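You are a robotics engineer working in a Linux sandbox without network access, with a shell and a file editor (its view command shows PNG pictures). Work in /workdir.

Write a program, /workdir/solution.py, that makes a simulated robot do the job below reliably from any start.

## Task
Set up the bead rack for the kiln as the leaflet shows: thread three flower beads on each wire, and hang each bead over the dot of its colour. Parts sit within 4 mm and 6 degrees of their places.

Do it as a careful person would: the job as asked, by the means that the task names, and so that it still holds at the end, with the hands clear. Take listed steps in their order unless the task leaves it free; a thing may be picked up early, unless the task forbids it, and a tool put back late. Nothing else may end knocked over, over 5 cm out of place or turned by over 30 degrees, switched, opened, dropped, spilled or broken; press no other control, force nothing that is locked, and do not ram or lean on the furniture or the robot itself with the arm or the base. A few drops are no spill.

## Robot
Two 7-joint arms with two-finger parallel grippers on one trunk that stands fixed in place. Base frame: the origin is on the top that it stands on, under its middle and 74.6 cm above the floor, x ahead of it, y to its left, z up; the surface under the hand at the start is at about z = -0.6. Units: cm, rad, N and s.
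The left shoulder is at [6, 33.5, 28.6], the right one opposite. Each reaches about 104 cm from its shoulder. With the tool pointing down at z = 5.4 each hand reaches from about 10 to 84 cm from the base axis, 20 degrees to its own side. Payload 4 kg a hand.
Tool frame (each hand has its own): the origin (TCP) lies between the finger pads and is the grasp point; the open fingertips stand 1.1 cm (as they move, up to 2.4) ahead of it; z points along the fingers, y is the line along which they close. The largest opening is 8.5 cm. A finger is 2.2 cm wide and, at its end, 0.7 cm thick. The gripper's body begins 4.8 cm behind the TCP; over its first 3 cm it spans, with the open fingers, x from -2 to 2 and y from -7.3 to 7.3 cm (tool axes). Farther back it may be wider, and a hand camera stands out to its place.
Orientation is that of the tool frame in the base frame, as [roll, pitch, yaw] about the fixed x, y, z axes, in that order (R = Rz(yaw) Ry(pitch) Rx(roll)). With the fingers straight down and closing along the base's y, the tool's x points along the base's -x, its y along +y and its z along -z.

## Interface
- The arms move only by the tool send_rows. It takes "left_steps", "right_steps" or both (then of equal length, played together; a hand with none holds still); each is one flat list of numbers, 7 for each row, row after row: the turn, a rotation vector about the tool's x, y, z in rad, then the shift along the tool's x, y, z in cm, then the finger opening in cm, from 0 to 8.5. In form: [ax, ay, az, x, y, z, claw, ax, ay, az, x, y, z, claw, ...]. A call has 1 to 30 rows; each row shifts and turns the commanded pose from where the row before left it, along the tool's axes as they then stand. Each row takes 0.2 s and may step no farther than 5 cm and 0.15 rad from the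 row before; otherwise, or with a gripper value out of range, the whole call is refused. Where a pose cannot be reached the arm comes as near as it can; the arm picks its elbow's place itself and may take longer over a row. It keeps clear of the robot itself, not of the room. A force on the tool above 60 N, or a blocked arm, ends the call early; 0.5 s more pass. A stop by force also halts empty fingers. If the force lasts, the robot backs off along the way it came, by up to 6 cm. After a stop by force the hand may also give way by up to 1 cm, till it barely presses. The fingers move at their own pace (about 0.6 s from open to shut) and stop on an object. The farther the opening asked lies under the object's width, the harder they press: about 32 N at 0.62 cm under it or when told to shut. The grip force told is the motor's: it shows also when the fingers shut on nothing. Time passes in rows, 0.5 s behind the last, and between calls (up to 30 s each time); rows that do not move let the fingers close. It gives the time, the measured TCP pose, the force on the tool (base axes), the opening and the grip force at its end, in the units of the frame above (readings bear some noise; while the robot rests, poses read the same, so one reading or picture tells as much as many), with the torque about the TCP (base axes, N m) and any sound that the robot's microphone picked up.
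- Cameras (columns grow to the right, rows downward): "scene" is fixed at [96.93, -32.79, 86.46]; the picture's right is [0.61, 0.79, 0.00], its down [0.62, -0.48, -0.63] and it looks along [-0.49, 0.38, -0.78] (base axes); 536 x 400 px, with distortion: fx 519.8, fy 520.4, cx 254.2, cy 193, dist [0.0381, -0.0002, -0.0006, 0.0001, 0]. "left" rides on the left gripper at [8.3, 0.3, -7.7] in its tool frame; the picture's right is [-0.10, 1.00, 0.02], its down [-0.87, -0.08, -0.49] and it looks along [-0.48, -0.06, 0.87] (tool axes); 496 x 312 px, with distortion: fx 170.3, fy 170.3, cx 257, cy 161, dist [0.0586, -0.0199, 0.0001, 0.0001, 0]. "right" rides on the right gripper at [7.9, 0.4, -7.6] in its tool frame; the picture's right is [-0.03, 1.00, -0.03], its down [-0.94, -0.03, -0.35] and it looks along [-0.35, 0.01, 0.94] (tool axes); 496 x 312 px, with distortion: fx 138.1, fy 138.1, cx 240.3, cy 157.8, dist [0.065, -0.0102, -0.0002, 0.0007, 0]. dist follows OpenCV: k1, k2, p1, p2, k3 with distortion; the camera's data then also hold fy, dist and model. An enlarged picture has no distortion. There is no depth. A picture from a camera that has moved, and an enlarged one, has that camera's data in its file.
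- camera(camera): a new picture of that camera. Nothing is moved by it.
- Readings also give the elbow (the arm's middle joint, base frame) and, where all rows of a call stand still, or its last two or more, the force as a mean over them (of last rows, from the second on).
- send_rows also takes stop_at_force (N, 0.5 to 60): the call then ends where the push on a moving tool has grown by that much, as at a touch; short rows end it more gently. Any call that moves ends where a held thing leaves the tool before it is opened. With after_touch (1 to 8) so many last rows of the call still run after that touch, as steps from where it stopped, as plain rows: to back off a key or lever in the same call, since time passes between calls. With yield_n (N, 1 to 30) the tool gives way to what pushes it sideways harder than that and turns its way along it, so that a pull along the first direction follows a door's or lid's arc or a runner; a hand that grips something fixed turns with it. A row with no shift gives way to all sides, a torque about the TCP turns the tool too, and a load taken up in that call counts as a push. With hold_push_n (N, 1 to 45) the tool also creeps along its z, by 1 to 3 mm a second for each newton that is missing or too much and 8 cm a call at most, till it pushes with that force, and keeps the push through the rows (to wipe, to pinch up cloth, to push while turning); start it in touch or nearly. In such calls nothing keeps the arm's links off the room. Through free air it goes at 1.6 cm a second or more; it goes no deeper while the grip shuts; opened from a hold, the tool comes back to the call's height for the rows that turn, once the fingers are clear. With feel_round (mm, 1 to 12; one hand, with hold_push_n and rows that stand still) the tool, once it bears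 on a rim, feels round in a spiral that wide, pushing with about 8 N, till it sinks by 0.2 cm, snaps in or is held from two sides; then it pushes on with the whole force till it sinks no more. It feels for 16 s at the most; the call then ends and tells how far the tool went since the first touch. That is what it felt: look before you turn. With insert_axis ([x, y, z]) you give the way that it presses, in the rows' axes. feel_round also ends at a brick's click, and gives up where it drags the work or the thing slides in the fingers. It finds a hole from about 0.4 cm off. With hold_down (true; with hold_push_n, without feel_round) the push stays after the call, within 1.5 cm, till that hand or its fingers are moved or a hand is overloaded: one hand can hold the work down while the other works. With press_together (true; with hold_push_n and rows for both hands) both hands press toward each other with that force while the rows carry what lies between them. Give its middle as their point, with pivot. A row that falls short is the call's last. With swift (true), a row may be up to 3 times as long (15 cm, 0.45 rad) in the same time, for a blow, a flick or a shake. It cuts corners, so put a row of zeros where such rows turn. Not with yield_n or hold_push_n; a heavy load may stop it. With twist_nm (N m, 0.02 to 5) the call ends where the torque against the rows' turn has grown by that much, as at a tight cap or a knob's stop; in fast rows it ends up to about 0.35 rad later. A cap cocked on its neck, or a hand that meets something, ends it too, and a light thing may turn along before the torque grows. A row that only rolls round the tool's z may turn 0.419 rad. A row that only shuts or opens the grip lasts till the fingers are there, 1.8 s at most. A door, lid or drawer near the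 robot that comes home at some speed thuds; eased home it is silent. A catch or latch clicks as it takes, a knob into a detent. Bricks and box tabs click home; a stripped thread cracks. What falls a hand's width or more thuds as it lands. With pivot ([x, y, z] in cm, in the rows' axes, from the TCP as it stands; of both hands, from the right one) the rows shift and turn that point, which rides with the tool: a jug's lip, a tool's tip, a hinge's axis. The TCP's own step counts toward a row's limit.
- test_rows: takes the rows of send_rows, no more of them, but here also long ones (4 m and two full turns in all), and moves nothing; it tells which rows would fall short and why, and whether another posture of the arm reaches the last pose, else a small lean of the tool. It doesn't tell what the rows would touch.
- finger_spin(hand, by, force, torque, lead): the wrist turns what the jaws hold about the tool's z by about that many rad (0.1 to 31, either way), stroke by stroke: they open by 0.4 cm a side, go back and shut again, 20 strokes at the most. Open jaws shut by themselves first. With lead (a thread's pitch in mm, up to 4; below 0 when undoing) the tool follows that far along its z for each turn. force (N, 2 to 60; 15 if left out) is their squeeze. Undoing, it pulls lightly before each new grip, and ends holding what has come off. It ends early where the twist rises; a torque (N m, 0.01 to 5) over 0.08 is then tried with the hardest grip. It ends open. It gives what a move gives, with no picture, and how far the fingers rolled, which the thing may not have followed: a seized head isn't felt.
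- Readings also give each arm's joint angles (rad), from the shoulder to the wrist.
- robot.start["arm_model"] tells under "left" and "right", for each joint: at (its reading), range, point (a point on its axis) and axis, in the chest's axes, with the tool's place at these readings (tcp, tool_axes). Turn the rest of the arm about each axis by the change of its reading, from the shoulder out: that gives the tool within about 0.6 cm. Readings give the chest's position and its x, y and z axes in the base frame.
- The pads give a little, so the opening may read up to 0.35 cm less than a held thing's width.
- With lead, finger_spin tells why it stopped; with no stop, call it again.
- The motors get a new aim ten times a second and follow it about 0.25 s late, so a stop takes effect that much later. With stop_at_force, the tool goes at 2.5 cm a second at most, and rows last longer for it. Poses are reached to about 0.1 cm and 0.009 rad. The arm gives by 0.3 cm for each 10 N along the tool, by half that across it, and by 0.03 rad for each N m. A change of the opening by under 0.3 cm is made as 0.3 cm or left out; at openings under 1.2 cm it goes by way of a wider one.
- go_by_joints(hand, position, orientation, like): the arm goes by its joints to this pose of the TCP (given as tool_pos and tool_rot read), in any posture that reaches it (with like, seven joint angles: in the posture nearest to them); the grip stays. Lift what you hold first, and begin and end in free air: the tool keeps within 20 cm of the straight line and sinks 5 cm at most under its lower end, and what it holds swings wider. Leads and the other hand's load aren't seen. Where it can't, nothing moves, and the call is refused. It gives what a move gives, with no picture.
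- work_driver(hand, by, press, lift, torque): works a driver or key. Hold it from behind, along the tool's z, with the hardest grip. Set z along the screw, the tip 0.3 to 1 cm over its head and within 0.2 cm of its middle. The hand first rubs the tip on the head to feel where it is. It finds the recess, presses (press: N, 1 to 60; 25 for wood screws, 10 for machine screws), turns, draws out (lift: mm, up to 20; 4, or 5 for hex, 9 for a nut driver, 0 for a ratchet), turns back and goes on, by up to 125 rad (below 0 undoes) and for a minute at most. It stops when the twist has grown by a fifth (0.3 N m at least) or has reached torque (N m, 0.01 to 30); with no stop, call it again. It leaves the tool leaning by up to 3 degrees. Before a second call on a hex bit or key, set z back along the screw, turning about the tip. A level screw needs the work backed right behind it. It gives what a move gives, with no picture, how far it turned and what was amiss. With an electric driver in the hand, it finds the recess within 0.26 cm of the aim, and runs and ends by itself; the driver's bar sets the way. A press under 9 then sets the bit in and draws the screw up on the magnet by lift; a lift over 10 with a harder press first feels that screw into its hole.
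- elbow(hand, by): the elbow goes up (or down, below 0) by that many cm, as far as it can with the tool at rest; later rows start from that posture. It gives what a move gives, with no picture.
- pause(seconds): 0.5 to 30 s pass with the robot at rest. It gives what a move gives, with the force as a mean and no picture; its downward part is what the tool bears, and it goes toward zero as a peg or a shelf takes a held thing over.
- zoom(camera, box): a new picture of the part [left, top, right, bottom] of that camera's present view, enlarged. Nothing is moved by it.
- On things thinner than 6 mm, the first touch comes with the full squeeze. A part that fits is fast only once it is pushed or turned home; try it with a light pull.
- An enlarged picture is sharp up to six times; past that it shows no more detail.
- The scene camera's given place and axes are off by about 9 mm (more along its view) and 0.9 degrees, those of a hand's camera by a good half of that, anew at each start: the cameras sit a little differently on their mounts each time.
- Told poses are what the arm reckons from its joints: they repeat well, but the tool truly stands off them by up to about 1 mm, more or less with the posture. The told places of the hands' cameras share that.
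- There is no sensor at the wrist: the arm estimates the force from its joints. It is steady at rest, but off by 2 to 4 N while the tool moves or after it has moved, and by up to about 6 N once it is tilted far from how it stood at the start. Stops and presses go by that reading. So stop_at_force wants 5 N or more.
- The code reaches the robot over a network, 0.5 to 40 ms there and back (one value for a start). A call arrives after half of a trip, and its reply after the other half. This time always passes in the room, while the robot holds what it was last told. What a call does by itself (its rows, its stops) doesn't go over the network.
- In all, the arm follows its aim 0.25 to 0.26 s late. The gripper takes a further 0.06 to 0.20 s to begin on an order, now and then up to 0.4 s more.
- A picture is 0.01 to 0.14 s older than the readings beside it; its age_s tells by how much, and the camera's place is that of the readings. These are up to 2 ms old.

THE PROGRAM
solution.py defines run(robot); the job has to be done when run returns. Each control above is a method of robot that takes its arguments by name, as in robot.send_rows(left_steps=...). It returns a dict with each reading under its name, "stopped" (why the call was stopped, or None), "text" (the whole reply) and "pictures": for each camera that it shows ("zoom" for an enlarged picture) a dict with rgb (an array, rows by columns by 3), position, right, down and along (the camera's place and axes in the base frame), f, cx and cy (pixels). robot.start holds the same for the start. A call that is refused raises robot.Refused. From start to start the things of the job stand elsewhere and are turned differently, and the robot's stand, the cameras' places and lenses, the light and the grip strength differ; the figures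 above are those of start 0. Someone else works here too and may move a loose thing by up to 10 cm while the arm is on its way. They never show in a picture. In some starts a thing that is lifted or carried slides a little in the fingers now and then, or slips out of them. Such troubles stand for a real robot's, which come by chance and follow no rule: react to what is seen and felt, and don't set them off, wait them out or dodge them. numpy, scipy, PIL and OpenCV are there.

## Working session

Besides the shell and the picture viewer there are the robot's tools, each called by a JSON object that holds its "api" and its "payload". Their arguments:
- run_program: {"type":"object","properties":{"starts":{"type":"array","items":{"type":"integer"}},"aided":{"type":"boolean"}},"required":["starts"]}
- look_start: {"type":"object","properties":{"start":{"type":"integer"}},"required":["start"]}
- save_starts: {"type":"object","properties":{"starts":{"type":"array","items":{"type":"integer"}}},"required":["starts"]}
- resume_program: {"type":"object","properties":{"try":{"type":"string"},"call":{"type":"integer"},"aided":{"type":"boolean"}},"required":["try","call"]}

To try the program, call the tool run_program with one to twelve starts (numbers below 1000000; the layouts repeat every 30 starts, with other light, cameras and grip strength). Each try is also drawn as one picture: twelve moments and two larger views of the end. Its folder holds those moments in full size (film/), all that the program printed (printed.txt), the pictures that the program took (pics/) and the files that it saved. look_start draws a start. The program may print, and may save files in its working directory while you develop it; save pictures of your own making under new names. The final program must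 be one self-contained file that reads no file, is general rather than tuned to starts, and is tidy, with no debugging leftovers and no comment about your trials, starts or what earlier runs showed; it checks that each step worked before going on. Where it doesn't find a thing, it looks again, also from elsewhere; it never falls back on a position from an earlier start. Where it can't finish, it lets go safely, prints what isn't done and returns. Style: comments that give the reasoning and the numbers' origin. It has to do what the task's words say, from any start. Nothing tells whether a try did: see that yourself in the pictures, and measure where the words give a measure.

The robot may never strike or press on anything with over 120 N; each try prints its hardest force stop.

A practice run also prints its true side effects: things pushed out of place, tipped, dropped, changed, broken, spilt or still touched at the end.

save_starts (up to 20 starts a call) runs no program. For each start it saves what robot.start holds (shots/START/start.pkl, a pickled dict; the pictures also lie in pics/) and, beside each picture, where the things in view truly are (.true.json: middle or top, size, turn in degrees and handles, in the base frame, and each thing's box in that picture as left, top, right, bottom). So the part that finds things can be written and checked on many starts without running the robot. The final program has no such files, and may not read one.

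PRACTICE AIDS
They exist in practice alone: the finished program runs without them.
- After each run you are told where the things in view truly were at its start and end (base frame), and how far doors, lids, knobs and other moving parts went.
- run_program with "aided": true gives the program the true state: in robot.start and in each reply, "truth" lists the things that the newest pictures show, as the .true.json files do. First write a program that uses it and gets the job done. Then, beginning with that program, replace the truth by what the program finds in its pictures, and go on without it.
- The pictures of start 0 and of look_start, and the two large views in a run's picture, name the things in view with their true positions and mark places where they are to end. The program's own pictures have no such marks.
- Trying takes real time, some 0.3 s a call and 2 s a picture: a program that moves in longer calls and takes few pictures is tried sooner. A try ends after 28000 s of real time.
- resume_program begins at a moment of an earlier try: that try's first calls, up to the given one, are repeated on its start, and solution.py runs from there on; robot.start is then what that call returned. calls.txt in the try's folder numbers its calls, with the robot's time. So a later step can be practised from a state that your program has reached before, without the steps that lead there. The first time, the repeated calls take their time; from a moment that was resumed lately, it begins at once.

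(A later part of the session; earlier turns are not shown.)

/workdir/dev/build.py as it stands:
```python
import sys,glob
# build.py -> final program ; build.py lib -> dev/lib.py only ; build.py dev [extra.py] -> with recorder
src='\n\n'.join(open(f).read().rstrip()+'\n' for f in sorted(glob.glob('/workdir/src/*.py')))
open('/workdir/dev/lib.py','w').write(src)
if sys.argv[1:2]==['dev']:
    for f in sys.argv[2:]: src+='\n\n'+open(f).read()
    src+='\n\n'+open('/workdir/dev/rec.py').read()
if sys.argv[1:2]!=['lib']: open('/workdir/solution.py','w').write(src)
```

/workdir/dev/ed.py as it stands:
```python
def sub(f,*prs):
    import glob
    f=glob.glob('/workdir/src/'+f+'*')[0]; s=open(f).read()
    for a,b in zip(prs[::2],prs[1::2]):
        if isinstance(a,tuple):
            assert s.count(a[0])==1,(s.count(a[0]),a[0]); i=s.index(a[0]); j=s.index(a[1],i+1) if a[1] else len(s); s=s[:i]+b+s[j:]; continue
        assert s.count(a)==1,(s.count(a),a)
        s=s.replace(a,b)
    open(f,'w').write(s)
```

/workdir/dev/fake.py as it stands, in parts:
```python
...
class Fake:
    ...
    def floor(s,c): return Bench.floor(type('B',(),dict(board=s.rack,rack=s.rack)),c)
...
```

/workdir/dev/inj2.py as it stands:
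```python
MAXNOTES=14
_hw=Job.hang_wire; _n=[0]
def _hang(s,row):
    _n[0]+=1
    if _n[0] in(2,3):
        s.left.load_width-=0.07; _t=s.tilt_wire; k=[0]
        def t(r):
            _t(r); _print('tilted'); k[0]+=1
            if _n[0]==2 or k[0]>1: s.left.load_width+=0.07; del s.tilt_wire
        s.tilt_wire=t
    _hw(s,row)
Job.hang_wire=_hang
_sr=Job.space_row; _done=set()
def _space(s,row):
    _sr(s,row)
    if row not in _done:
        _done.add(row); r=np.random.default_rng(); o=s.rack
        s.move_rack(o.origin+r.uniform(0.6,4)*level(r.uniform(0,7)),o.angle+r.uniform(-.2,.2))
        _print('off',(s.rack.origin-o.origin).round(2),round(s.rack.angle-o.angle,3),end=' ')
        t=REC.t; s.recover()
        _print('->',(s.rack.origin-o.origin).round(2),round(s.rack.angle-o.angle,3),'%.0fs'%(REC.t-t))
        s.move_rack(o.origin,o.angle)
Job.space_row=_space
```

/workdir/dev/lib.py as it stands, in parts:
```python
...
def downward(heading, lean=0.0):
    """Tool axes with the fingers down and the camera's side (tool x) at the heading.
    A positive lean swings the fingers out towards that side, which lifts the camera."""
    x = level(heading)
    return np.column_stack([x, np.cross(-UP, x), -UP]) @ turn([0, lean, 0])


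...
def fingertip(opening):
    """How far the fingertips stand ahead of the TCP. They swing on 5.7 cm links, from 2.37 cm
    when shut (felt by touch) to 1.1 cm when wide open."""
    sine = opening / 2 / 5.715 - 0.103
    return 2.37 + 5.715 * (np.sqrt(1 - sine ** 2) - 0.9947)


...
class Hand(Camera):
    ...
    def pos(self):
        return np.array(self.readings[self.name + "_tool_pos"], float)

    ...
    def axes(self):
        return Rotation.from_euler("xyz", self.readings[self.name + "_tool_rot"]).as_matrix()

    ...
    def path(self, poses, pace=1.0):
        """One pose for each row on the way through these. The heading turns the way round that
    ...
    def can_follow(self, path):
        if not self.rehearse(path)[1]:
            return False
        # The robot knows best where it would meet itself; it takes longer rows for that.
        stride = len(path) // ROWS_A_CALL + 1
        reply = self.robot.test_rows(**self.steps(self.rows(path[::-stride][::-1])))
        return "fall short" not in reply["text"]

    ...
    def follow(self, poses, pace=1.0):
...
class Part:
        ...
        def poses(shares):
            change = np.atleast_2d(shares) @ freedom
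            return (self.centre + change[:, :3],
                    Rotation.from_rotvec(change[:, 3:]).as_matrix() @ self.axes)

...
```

```bash
cd /workdir; grep -n "landmark" src/*.py | cut -c1-170; sed -n 193,226p src/50_job.py; sed -n 273,291p src/50_job.py; sed -n 142,170p src/50_job.py; grep -n "^GRIP_ROOM\|^TOUCH_N" src/*.py
```

```text
src/30_things.py:13:    landmark = [0, 0, 0]    # the middle of what is measured
src/30_things.py:272:    landmark = [0, 0, PLATE_HIGH / 2]
src/30_things.py:305:    landmark = [0, 0, PLATE_THICK / 2]
src/30_things.py:325:        return points + self.landmark - gap * out, points + self.landmark + gap * out, 1.0
src/30_things.py:388:    grid = bench(board, board.local(model.at(model.landmark))[2], step)
src/50_job.py:30:        landmark = part.at(part.landmark)
src/50_job.py:32:        blocked = hidden(landmark, np.reshape(eyes, (-1, 3)), self.obstacles([part]))
src/50_job.py:38:        picture = hand.look(landmark, min(part.reach, 7) + 1.2)
src/50_job.py:96:        side) and the fingertips one of these depths past its landmark. The first are best."""
src/50_job.py:102:                tips = way.at(place * way.AXIS + way.landmark) + depth * axes[:, 2]
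src/50_job.py:254:        self.remeasure(hand, [hand.look(hand.held()[0].at(Plate.landmark), 12)], 1.5, 0.25)
    def take_plate(self, side):
        """Picks up the nearest plate that can be had, and gives the hand that has it."""
        self.search(spot_plates, {"wood": 2}, self.trouble)
        plates = sorted((plate for plate in self.all(Plate) if not self.seated(plate, -side)),
                        key=lambda plate: np.linalg.norm(plate.centre - self.rack.origin))
        for plate in plates:
            for hand in self.hands_for(plate.centre):
                with suppress(NoWay):
                    if isinstance(plate, FallenPlate):
                        self.take_by_edges(hand, plate)
                    else:
                        self.take_by_faces(hand, plate, (0, 2.5, -2.5))
                    return hand
        for plate in self.all(FallenPlate):
            self.drag(plate)
        self.forget(*plates)
        raise Setback("no plate is to be had")

    def take_by_faces(self, hand, plate, places):
        # At best the pads reach as far again past the notches' bottoms as those are deep.
        grips = self.lengthwise_grips(hand, plate, places, (2 * NOTCH_DEEP, 1.6, 0.55))
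        self.take(hand, plate, grips, PLATE_THICK * plate.scale, 1.5)

    def take_by_edges(self, hand, plate):
        """Grips a fallen plate between two notches, best with those to the other hand's side."""
        width = PLATE_HIGH * plate.scale
        grips = [(cost + 2 * (hand.side * axes[:, 0] @ plate.axis > 0), pos, axes)
                 for place in (2.5, -2.5) for cost, pos, axes in
                 self.lengthwise_grips(hand, plate, [place], (1.1, 0.6), width)]
        self.take(hand, plate, grips, width, 1.2)
        if hand.axes[:, 0] @ plate.axis < 0:
            hand.load = [hand.load[0].reversed()]

    def hand_over(self, giver):
    def bead_grips(self, hand, bead):
        """Poses that grip a bead across its petals, so that the hole stays free. Upright, deep
        and in the middle of the pads is best."""
        if any(wire.covers(bead) for wire in self.all(Wire)):
            return []
        headings, rolls = self.rack.angle + np.arange(24) * np.pi / 12, [0]
        if not bead.flat:
            rolls = [0, 0.15, -0.15]
            headings = bearing(bead.axis) + np.add.outer([0, np.pi], rolls).ravel()
        leans, options = (0, 0.15, -0.15, 0.3, -0.3, 0.5, -0.5, 0.7), []
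        for heading, roll, lean in product(headings, rolls, leans):
            axes = downward(heading, lean) @ turn([roll, 0, 0])
            cost = (6 * (abs(lean) + abs(roll)) + 5 * abs(axes[:, 1] @ bead.axis)
                    + self.strain(hand, bead.centre, axes))
            for depth, aside in product((0.5, 0.25, 0), (0, 0.6, -0.6)):
                pos = bead.centre - axes @ [aside, 0, fingertip(BEAD_WIDE) - depth * bead.scale]
                options.append((cost + 4 * (0.5 - depth) + 6 * abs(aside), pos, axes))
        return options

    def drag(self, part):
        """Draws a lying part that is too hemmed in for a grip into the open, by shut fingers
        pressed on its top. The pads hold better than the board does."""
        hand = self.free_hand(part.centre)
        body, things = part.body(), KDTree(self.obstacles([part])[:, :2])

        def ease(way):
            gaps = [things.query((body + share * way)[:, :2])[0].min()
                    for share in np.arange(1, 9) / 8]
            return np.prod(np.minimum(gaps, 0.5)) * min(gaps[-1], 4) / (20 + np.linalg.norm(way))

        way = max((length * level(self.rack.angle + heading * np.pi / 16)
                   for length, heading in product((4, 8, 13), range(32))), key=ease)
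        top, options = np.r_[part.centre[:2], body[:, 2].max()], []
        for heading, lean in product(self.rack.angle + np.arange(12) * np.pi / 6, (0, 0.3, -0.3)):
            axes = downward(heading, lean)
            options.append((10 * abs(lean) + self.strain(hand, top, axes),
                            top - fingertip(0) * axes[:, 2], axes))
        hand.asked, self.trouble = 0, part.centre
        self.forget(part)
        self.go(hand, options, 1.0, ignoring=[part])
        self.suspects = [part.posed(part.centre + way)]
        hand.feel(part.centre - top - UP)
        hand.send(hand.rows(hand.path([(hand.pos + way, hand.axes)], 0.08)), hold_push_n=TOUCH_N)
        hand.move_by(HOVER * UP)
        raise Setback(f"a {part.name} had to be drawn into the open")

    # --- Plates

src/10_base.py:55:TOUCH_N = 7         # safely above the 2 to 4 N that the force reading errs by in motion
src/10_base.py:56:GRIP_ROOM = 0.6     # the gap round the fingers that is ample; a sixth of it will do at a pinch
```

```bash
cd /workdir && cat > /tmp/e.py <<'EOF'
import sys; sys.path.insert(0,'/workdir/dev')
from ed import sub
sub('50',
'''        # A bare wire is so low that the fingertips have to feel for the board.
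        extra = 0.4 * (pos[2] - fingertip(width) < self.floor(pos) + 0.15 and axes[2, 2] < -0.999)
''','''        # Close over the board or a bead, a wire leaves less to grip than heights err by, and would
        # be squeezed out downward. There the fingertips feel their way down as far as they can.
        depth = (pos - seen.centre) @ axes[:, 2] + fingertip(width)
        extra = 0.4 * (isinstance(part, Wire) and depth < 0.15 and axes[2, 2] < -0.999)
''',
'''        away from the fingers until that plate stops them. The wrist has room for half a radian."""
''','''        away from the fingers until that plate stops them. Half a radian overcomes friction."""
''',
'''        left.follow(poses + 5 * poses[-1:] + poses[::-1])       # five rows give them a second
''','''        while poses[1:] and not left.can_follow(left.path(poses)):
            poses.pop()     # with the arm stretched, the wrist allows a little less
        left.follow(poses + 5 * poses[-1:] + poses[::-1])       # five rows give them a second
''')
EOF
python3 /tmp/e.py && awk 'length>100{print FILENAME": "FNR}' src/*.py; python3 dev/build.py dev dev/inj2.py && python3 dev/fake.py 3 15 28
```

```text
3 t=536 cpu=15 near=3.0 OK 
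15 t=615 cpu=15 near=4.4 the fingers did not close on a wire.@take_wire>take | OK 
28 t=542 cpu=19 near=4.0 OK 
```

```bash
cd /workdir && sed -n 372,393p src/50_job.py; grep -n "def close\|def send_rows" -A42 dev/fake.py | cut -c1-220 | head -90
```

```text
    def next_wire(self, row):
        """Of the wires that lie uppermost, that begun for this row, else that most in the way."""
        done = [self.wire_in(other) for other in range(3) if self.strung(other)]
        wires = [wire for wire in self.all(Wire) if wire not in done]
        if not wires:
            raise Setback("a wire is nowhere to be seen")
        blocked = [bead for bead in self.loose()
                   if any(wire.hinders(bead) for wire in wires) and self.effort(bead) == 2]
        return max(wires, key=lambda wire: (
            not any(other.covers(wire) for other in wires), self.row_of(wire) == row,
            len(self.riders(wire)), sum(map(wire.hinders, blocked)), wire.centre @ self.board.v))

    def threadable(self, load, row):
        """Whether a wire and its beads, given in tool axes, are held as threading needs it:
        square, well between the pads, behind its middle and behind beads in the right order."""
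        wire, beads = load[0], sorted(load[1:], key=lambda bead: bead.centre[0])
        depth = fingertip(0) - wire.centre[2] + wire.centre[0] * wire.axis[2] / wire.axis[0]
        return (abs(wire.axis[2]) < 0.2 and depth > 0.25 and wire.centre[0] > WIRE_GRIP - 1.1
                and all(bead.centre[0] > 0 for bead in beads)
                and [bead.stuff for bead in beads] == self.order(row)[:len(beads)])

    def take_wire(self, wire, row):
73:    def send_rows(s,test=False,stop_at_force=None,**kw):
74-        if s.t>4000: raise KeyboardInterrupt
75-        n='left' if 'left_steps' in kw else 'right'; h=s.H[n]; o=s.H['left' if n=='right' else 'right']; pos,axes,q=h.pos,h.axes,h.joints; stopped=None; text=''
76-        rows=np.reshape(kw[n+'_steps'],(-1,7)); assert len(rows)<=30
77-        for r in rows:
78-            if not test: assert np.linalg.norm(r[:3])<=.15 and np.linalg.norm(r[3:6])<=5,r
79-            pos=pos+axes@r[3:6]; axes=axes@turn(r[:3]); q,ok,pts=s.ik(h,q,pos,axes)
80-            if not ok: text='would fall short' if test else 'out of reach'; break
81-            if test: continue
82-            if kw.get('hold_push_n'): min(s.P,key=lambda p:np.linalg.norm(p.centre+2*UP-h.pos)).centre+=pos-h.pos
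83-            if stop_at_force and 'drag' in stack() and any(np.linalg.norm((p.centre-pos)[:2])<1.5 and p.body()[:,2].max()>pos[2]-2.37 for p in s.P): stopped='force'; break
84-            s.t+=0.2; s.put(h,pos,axes,q); s.fingers(h,r[6]); held=[p for p in s.P if p.by is h]
85-            B=hand_boxes(h.opening,h.opening)
86-            def gap(P):
87-                l=((P-pos)@axes)[:,None]; return np.maximum(B[:,0]-l,l-B[:,1]).max(2).min()
88-            for p in s.P:
89-                if p.by is not h and not(p.by and isinstance(p,Wire) and 'thread' in stack()) and not(p.on and p.on.by is h) and np.linalg.norm(p.centre-pos)<22 and gap(p.body())<-0.12: s.note('hit %s %s'%(p.name,stac
90-            for c in s.cups:
91-                if np.linalg.norm(c.mean(0)-pos)<25 and gap(c)<0.5: s.note('CUP '+stack())
92-            if np.linalg.norm(o.pos-pos)<40:
93-                g=gap(o.pos+np.vstack([block(*b.T,step=2.5) for b in hand_boxes(o.opening,o.opening)])@o.axes.T)
94-                if g<s.near[0]: s.near=(float(round(g,1)),stack(),round(s.t),pos.round(),o.pos.round())
95-            if abs(pts[:,1]).max()>56: s.note('wide '+stack())
96-            if held and stop_at_force and isinstance(held[0],Plate) and abs(s.rack.local(held[0].centre)[0])<10 and s.rack.local(held[0].centre)[2]<FOOT_TOP+3.3: stopped='force'; break
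97-            if held and not held[0].on and s.rack.local(held[0].centre)[2]>6 and s.rng.random()<s.slip and (not os.environ.get('ONCE') or held[0].name==os.environ['ONCE'] and not any('slip' in k for k in s.warn)):
98-                s.drop(held[0]); s.R[n+'_opening']=r[6]; stopped='the held thing left the tool'; s.note('slip '+held[0].name); break
99-        if not test:
100-            s.t+=.5
101-            if V: _print('%.0f'%s.t,n[0],stack(),len(rows),h.pos,'o%.1f'%h.opening,h.joints,text)
102-        return s.reply(text,stopped)
103-    def floor(s,c): return Bench.floor(type('B',(),dict(board=s.rack,rack=s.rack)),c)
104-    def drop(s,p):
105-        c0=p.centre.copy(); l=s.rack.local(c0)
106-        if isinstance(p,Wire) and l[2]<10 and abs(l[0])<1.5 and abs(l[1])<6 and abs(wrap(l[1],5))<.7: p.by=None; p.centre=s.rack.at(l[0],l[1]-wrap(l[1],5),WIRE_HUNG); return
107-        if isinstance(p,Bead) and any(isinstance(w,Wire) and w.carries(p) for w in s.P): return s.fingers(p.by,5)
108-        for k in range(200):
109-            p.centre=c0.copy(); s.drop1(p,1.5+.06*k); B=p.body()
110-            if np.ptp(s.floor(B))==0 and KDTree(np.vstack([q.body() for q in s.P if q is not p and q.on is not p and not q.by])[:,:2]).query(B[:,:2])[0].min()>.4 and s.rack.local(p.centre)[1]>-11: break
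111-    def drop1(s,p,sg):
112-        p.by=None; c=p.centre+s.rng.normal(size=3)*sg; sc=p.scale; a=s.rng.uniform(0,7)
113-        if isinstance(p,Bead): p.on=None; p.axes=frame(UP); c[2]=s.floor(c)+.7*sc
114-        if isinstance(p,Plate): p.__class__=FallenPlate; p.axes=frame(level(bearing(p.axis)+s.rng.normal()*.3+s.rng.choice([0,np.pi]))); p.centre=c; c[2]=s.floor(p.body()).max()+.7*sc
115-        if isinstance(p,Wire):
```

{"api": "run_program", "payload": {"starts": [135,123,165,153], "aided": true}}

```text
start 135: the program ran to its end; ended at 886 s after 815 calls; force stops 0; side effects: none; picture: runs/034_start135/film.png
truly, at the start (base frame, cm): notched end plate middle [53.7, -21.4, 3.6], turned -37.0 degrees; notched end plate middle [57.6, -29.5, 3.6], turned -51.0 degrees; bead wire middle [24.4, 5.2, 2.2], turned -51.0 degrees; flower bead middle [50.1, 7.0, 1.1], turned 77.0 degrees; flower bead middle [67.8, -33.9, 1.1], turned 46.0 degrees; flower bead middle [28.8, 12.6, 1.1], turned -1.0 degrees; bead wire middle [27.3, 7.5, 2.2], turned -51.0 degrees; flower bead middle [23.4, 0.5, 1.1], turned 36.0 degrees; flower bead middle [77.1, -18.2, 0.0], turned 143.0 degrees; flower bead middle [45.9, 18.6, 0.0], turned -3.0 degrees; bead wire middle [30.2, 9.9, 2.2], turned -51.0 degrees; flower bead middle [82.0, -35.5, 0.0], turned -177.0 degrees; flower bead middle [53.1, 2.8, 1.1], turned -103.0 degrees; flower bead middle [72.3, -23.1, 1.1], turned -151.0 degrees; bead rack leaflet middle [31.2, -31.9, 12.6], turned 134.0 degrees; bead rack foot middle [45.9, -9.7, 1.7], turned 129.0 degrees
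truly, at the end (base frame, cm): notched end plate middle [41.3, -4.0, 5.0], turned -51.0 degrees; notched end plate middle [50.6, -15.5, 5.0], turned -51.0 degrees; bead wire middle [49.6, -6.8, 7.2], turned -51.0 degrees; flower bead middle [43.3, -6.4, 7.0], turned -141.0 degrees; flower bead middle [48.6, -13.0, 7.0], turned 39.0 degrees; flower bead middle [46.0, -9.7, 7.0], turned -142.0 degrees; bead wire middle [45.9, -9.7, 7.2], turned -51.0 degrees; flower bead middle [46.9, -3.4, 7.0], turned 39.0 degrees; flower bead middle [39.5, -9.3, 7.0], turned -141.0 degrees; flower bead middle [49.6, -6.7, 7.0], turned -141.0 degrees; bead wire middle [42.3, -12.7, 7.2], turned -51.0 degrees; flower bead middle [52.3, -10.1, 7.0], turned 39.0 degrees; flower bead middle [44.9, -16.1, 7.0], turned 39.0 degrees; flower bead middle [42.3, -12.7, 7.0], turned -141.0 degrees; bead rack leaflet middle [31.2, -31.9, 12.6], turned 134.0 degrees; grog cup middle [38.7, -67.8, 3.9], turned 134.0 degrees
off [-0.22  3.05  0.  ] -0.04 -> [0.05 0.04 0.  ] -0.002 12s
[425 t=463] Setback: a bead is not where it was.
tilted
off [ 1.07 -1.88  0.  ] -0.183 -> [ 2.72 -3.32  0.  ] -0.002 13s
off [-3.38 -0.02  0.  ] 0.166 -> [-3.38 -0.02  0.  ] 0.166 13s
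[814 t=886] The rack is set up.
real 1250 s cpu 43 s

start 123: the program ran to its end; ended at 805 s after 787 calls; force stops 0; side effects: none; picture: runs/034_start123/film.png
truly, at the start (base frame, cm): notched end plate middle [51.8, -19.6, 3.9], turned 168.0 degrees; notched end plate middle [57.4, -25.3, 3.9], turned 135.0 degrees; bead wire middle [17.2, 6.1, 2.5], turned 137.0 degrees; flower bead middle [70.8, -31.7, 1.4], turned 0.0 degrees; flower bead middle [17.0, 30.2, 0.3], turned 24.0 degrees; flower bead middle [25.6, -2.4, 1.4], turned 90.0 degrees; bead wire middle [19.8, 9.0, 2.5], turned -43.0 degrees; flower bead middle [62.0, -39.1, 1.4], turned -84.0 degrees; flower bead middle [19.4, 13.3, 1.4], turned 144.0 degrees; flower bead middle [53.8, -2.8, 1.4], turned 109.0 degrees; bead wire middle [22.4, 11.8, 2.5], turned -43.0 degrees; flower bead middle [75.6, -27.6, 1.4], turned 113.0 degrees; flower bead middle [70.0, -18.7, 1.4], turned -63.0 degrees; flower bead middle [61.0, -2.2, 1.4], turned 43.0 degrees; bead rack foot middle [41.4, -6.0, 2.0], turned 137.0 degrees; bead rack board middle [43.0, -4.2, 1.4], turned 137.0 degrees
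truly, at the end (base frame, cm): notched end plate middle [35.8, -0.8, 5.5], turned 137.0 degrees; notched end plate middle [47.0, -11.3, 5.5], turned 137.0 degrees; bead wire middle [44.8, -2.5, 7.7], turned 137.0 degrees; flower bead middle [44.6, -2.3, 7.5], turned 47.0 degrees; flower bead middle [41.4, 0.6, 7.5], turned 47.0 degrees; flower bead middle [34.8, -6.5, 7.5], turned 47.0 degrees; bead wire middle [41.3, -6.0, 7.7], turned -43.0 degrees; flower bead middle [44.6, -9.2, 7.5], turned -133.0 degrees; flower bead middle [41.3, -6.0, 7.5], turned 47.0 degrees; flower bead middle [41.2, -12.6, 7.5], turned 47.0 degrees; bead wire middle [38.1, -9.6, 7.7], turned -43.0 degrees; flower bead middle [47.9, -5.5, 7.5], turned 47.0 degrees; flower bead middle [38.2, -3.1, 7.5], turned -130.0 degrees; flower bead middle [38.1, -9.6, 7.5], turned 47.0 degrees; bead rack leaflet middle [21.2, -22.2, 12.8], turned 136.0 degrees; glaze jar middle [18.2, -50.3, 4.6], turned -157.0 degrees
[76 t=84] Setback: a part slipped out of the right hand.
tilted
off [-0.9   0.04  0.  ] 0.197 -> [0.05 0.02 0.  ] -0.001 12s
tilted
tilted
off [ 3.65 -0.39  0.  ] 0.191 -> [-0.    0.04  0.  ] 0.001 16s
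off [-1.44  1.94  0.  ] 0.045 -> [-1.44  1.94  0.  ] 0.045 16s
[786 t=805] The rack is set up.
real 1184 s cpu 48 s

start 165: the program ran to its end; ended at 968 s after 872 calls; force stops 0; side effects: none; picture: runs/034_start165/film.png
truly, at the start (base frame, cm): notched end plate middle [53.7, -21.4, 3.6], turned -37.0 degrees; notched end plate middle [57.6, -29.5, 3.6], turned -51.0 degrees; bead wire middle [24.4, 5.2, 2.2], turned -51.0 degrees; flower bead middle [50.1, 7.0, 1.1], turned 77.0 degrees; flower bead middle [67.8, -33.9, 1.1], turned 46.0 degrees; flower bead middle [28.8, 12.6, 1.1], turned -1.0 degrees; bead wire middle [27.3, 7.5, 2.2], turned -51.0 degrees; flower bead middle [23.4, 0.5, 1.1], turned 36.0 degrees; flower bead middle [77.1, -18.2, 0.0], turned 143.0 degrees; flower bead middle [45.9, 18.6, 0.0], turned -3.0 degrees; bead wire middle [30.2, 9.9, 2.2], turned -51.0 degrees; flower bead middle [82.0, -35.5, 0.0], turned -177.0 degrees; flower bead middle [53.1, 2.8, 1.1], turned -103.0 degrees; flower bead middle [72.3, -23.1, 1.1], turned -151.0 degrees; bead rack leaflet middle [31.2, -31.9, 12.6], turned 134.0 degrees; bead rack foot middle [45.9, -9.7, 1.7], turned 129.0 degrees
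truly, at the end (base frame, cm): notched end plate middle [41.3, -3.9, 5.0], turned -51.0 degrees; notched end plate middle [50.7, -15.5, 5.0], turned -51.0 degrees; bead wire middle [49.6, -6.7, 7.2], turned -51.0 degrees; flower bead middle [43.4, -6.4, 7.0], turned -141.0 degrees; flower bead middle [48.7, -13.0, 7.0], turned 39.0 degrees; flower bead middle [46.0, -9.6, 7.0], turned 68.0 degrees; bead wire middle [46.1, -9.7, 7.2], turned -51.0 degrees; flower bead middle [47.0, -3.5, 7.0], turned 39.0 degrees; flower bead middle [39.8, -9.3, 7.0], turned -141.0 degrees; flower bead middle [49.6, -6.7, 7.0], turned -141.0 degrees; bead wire middle [42.4, -12.5, 7.2], turned -51.0 degrees; flower bead middle [52.3, -10.0, 7.0], turned 39.0 degrees; flower bead middle [45.1, -15.9, 7.0], turned 39.0 degrees; flower bead middle [42.4, -12.5, 7.0], turned -142.0 degrees; bead rack leaflet middle [31.2, -31.9, 12.6], turned 134.0 degrees; grog cup middle [38.7, -67.8, 3.9], turned 134.0 degrees
tilted
off [ 0.17 -0.92  0.  ] -0.004 -> [0.06 0.01 0.  ] -0.0 12s
tilted
tilted
off [0.96 1.72 0.  ] 0.066 -> [0.08 0.07 0.  ] -0.003 10s
off [ 2.01 -3.4   0.  ] 0.071 -> [ 2.78 -3.29  0.  ] -0.004 13s
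[871 t=968] The rack is set up.
real 1323 s cpu 50 s

start 153: the program ran to its end; ended at 836 s after 823 calls; force stops 0; side effects: none; picture: runs/034_start153/film.png
truly, at the start (base frame, cm): notched end plate middle [51.8, -19.6, 3.9], turned 168.0 degrees; notched end plate middle [57.4, -25.3, 3.9], turned 135.0 degrees; bead wire middle [17.2, 6.1, 2.5], turned 137.0 degrees; flower bead middle [70.8, -31.7, 1.4], turned 0.0 degrees; flower bead middle [17.0, 30.2, 0.3], turned 24.0 degrees; flower bead middle [25.6, -2.4, 1.4], turned 90.0 degrees; bead wire middle [19.8, 9.0, 2.5], turned -43.0 degrees; flower bead middle [62.0, -39.0, 1.4], turned -84.0 degrees; flower bead middle [19.4, 13.3, 1.4], turned 144.0 degrees; flower bead middle [53.8, -2.8, 1.4], turned 109.0 degrees; bead wire middle [22.4, 11.8, 2.5], turned -43.0 degrees; flower bead middle [75.6, -27.6, 1.4], turned 113.0 degrees; flower bead middle [70.0, -18.7, 1.4], turned -63.0 degrees; flower bead middle [61.0, -2.2, 1.4], turned 43.0 degrees; bead rack foot middle [41.4, -6.0, 2.0], turned 137.0 degrees; bead rack leaflet middle [21.2, -22.2, 12.8], turned 137.0 degrees
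truly, at the end (base frame, cm): notched end plate middle [35.8, -0.8, 5.5], turned 137.0 degrees; notched end plate middle [46.9, -11.3, 5.5], turned 137.0 degrees; bead wire middle [44.6, -2.5, 7.7], turned 137.0 degrees; flower bead middle [44.7, -2.5, 7.5], turned 47.0 degrees; flower bead middle [41.3, 0.5, 7.5], turned 48.0 degrees; flower bead middle [34.8, -6.4, 7.5], turned 46.0 degrees; bead wire middle [41.3, -6.1, 7.7], turned -43.0 degrees; flower bead middle [44.5, -9.2, 7.5], turned -133.0 degrees; flower bead middle [41.3, -6.0, 7.5], turned -133.0 degrees; flower bead middle [41.3, -12.6, 7.5], turned 46.0 degrees; bead wire middle [38.0, -9.5, 7.7], turned -44.0 degrees; flower bead middle [47.9, -5.5, 7.5], turned -133.0 degrees; flower bead middle [38.1, -3.1, 7.5], turned 47.0 degrees; flower bead middle [38.1, -9.6, 7.5], turned 46.0 degrees; bead rack leaflet middle [21.2, -22.2, 12.8], turned 137.0 degrees; glaze jar middle [18.2, -50.3, 4.6], turned -157.0 degrees
tilted
off [-2.05 -2.99  0.  ] -0.054 -> [-0.05 -0.06  0.  ] -0.0 12s
tilted
tilted
off [-3.62  1.29  0.  ] -0.122 -> [-3.62  1.29  0.  ] -0.122 18s
off [2.84 0.12 0.  ] 0.176 -> [2.84 0.12 0.  ] 0.176 16s
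[822 t=836] The rack is set up.
real 1235 s cpu 42 s
```

```bash
cd /workdir && python3 dev/build.py && rm -rf /tmp/src_v8 && cp -r src /tmp/src_v8 && python3 -m pyflakes solution.py 2>&1 | head; wc -l solution.py; grep -n "truth\|open(\|_print\|REC" solution.py | head; md5sum solution.py
```

```text
python3.13: No module named pyflakes
2147 solution.py
8bd96bb63231440d97e2d355ea50cc13  solution.py
```

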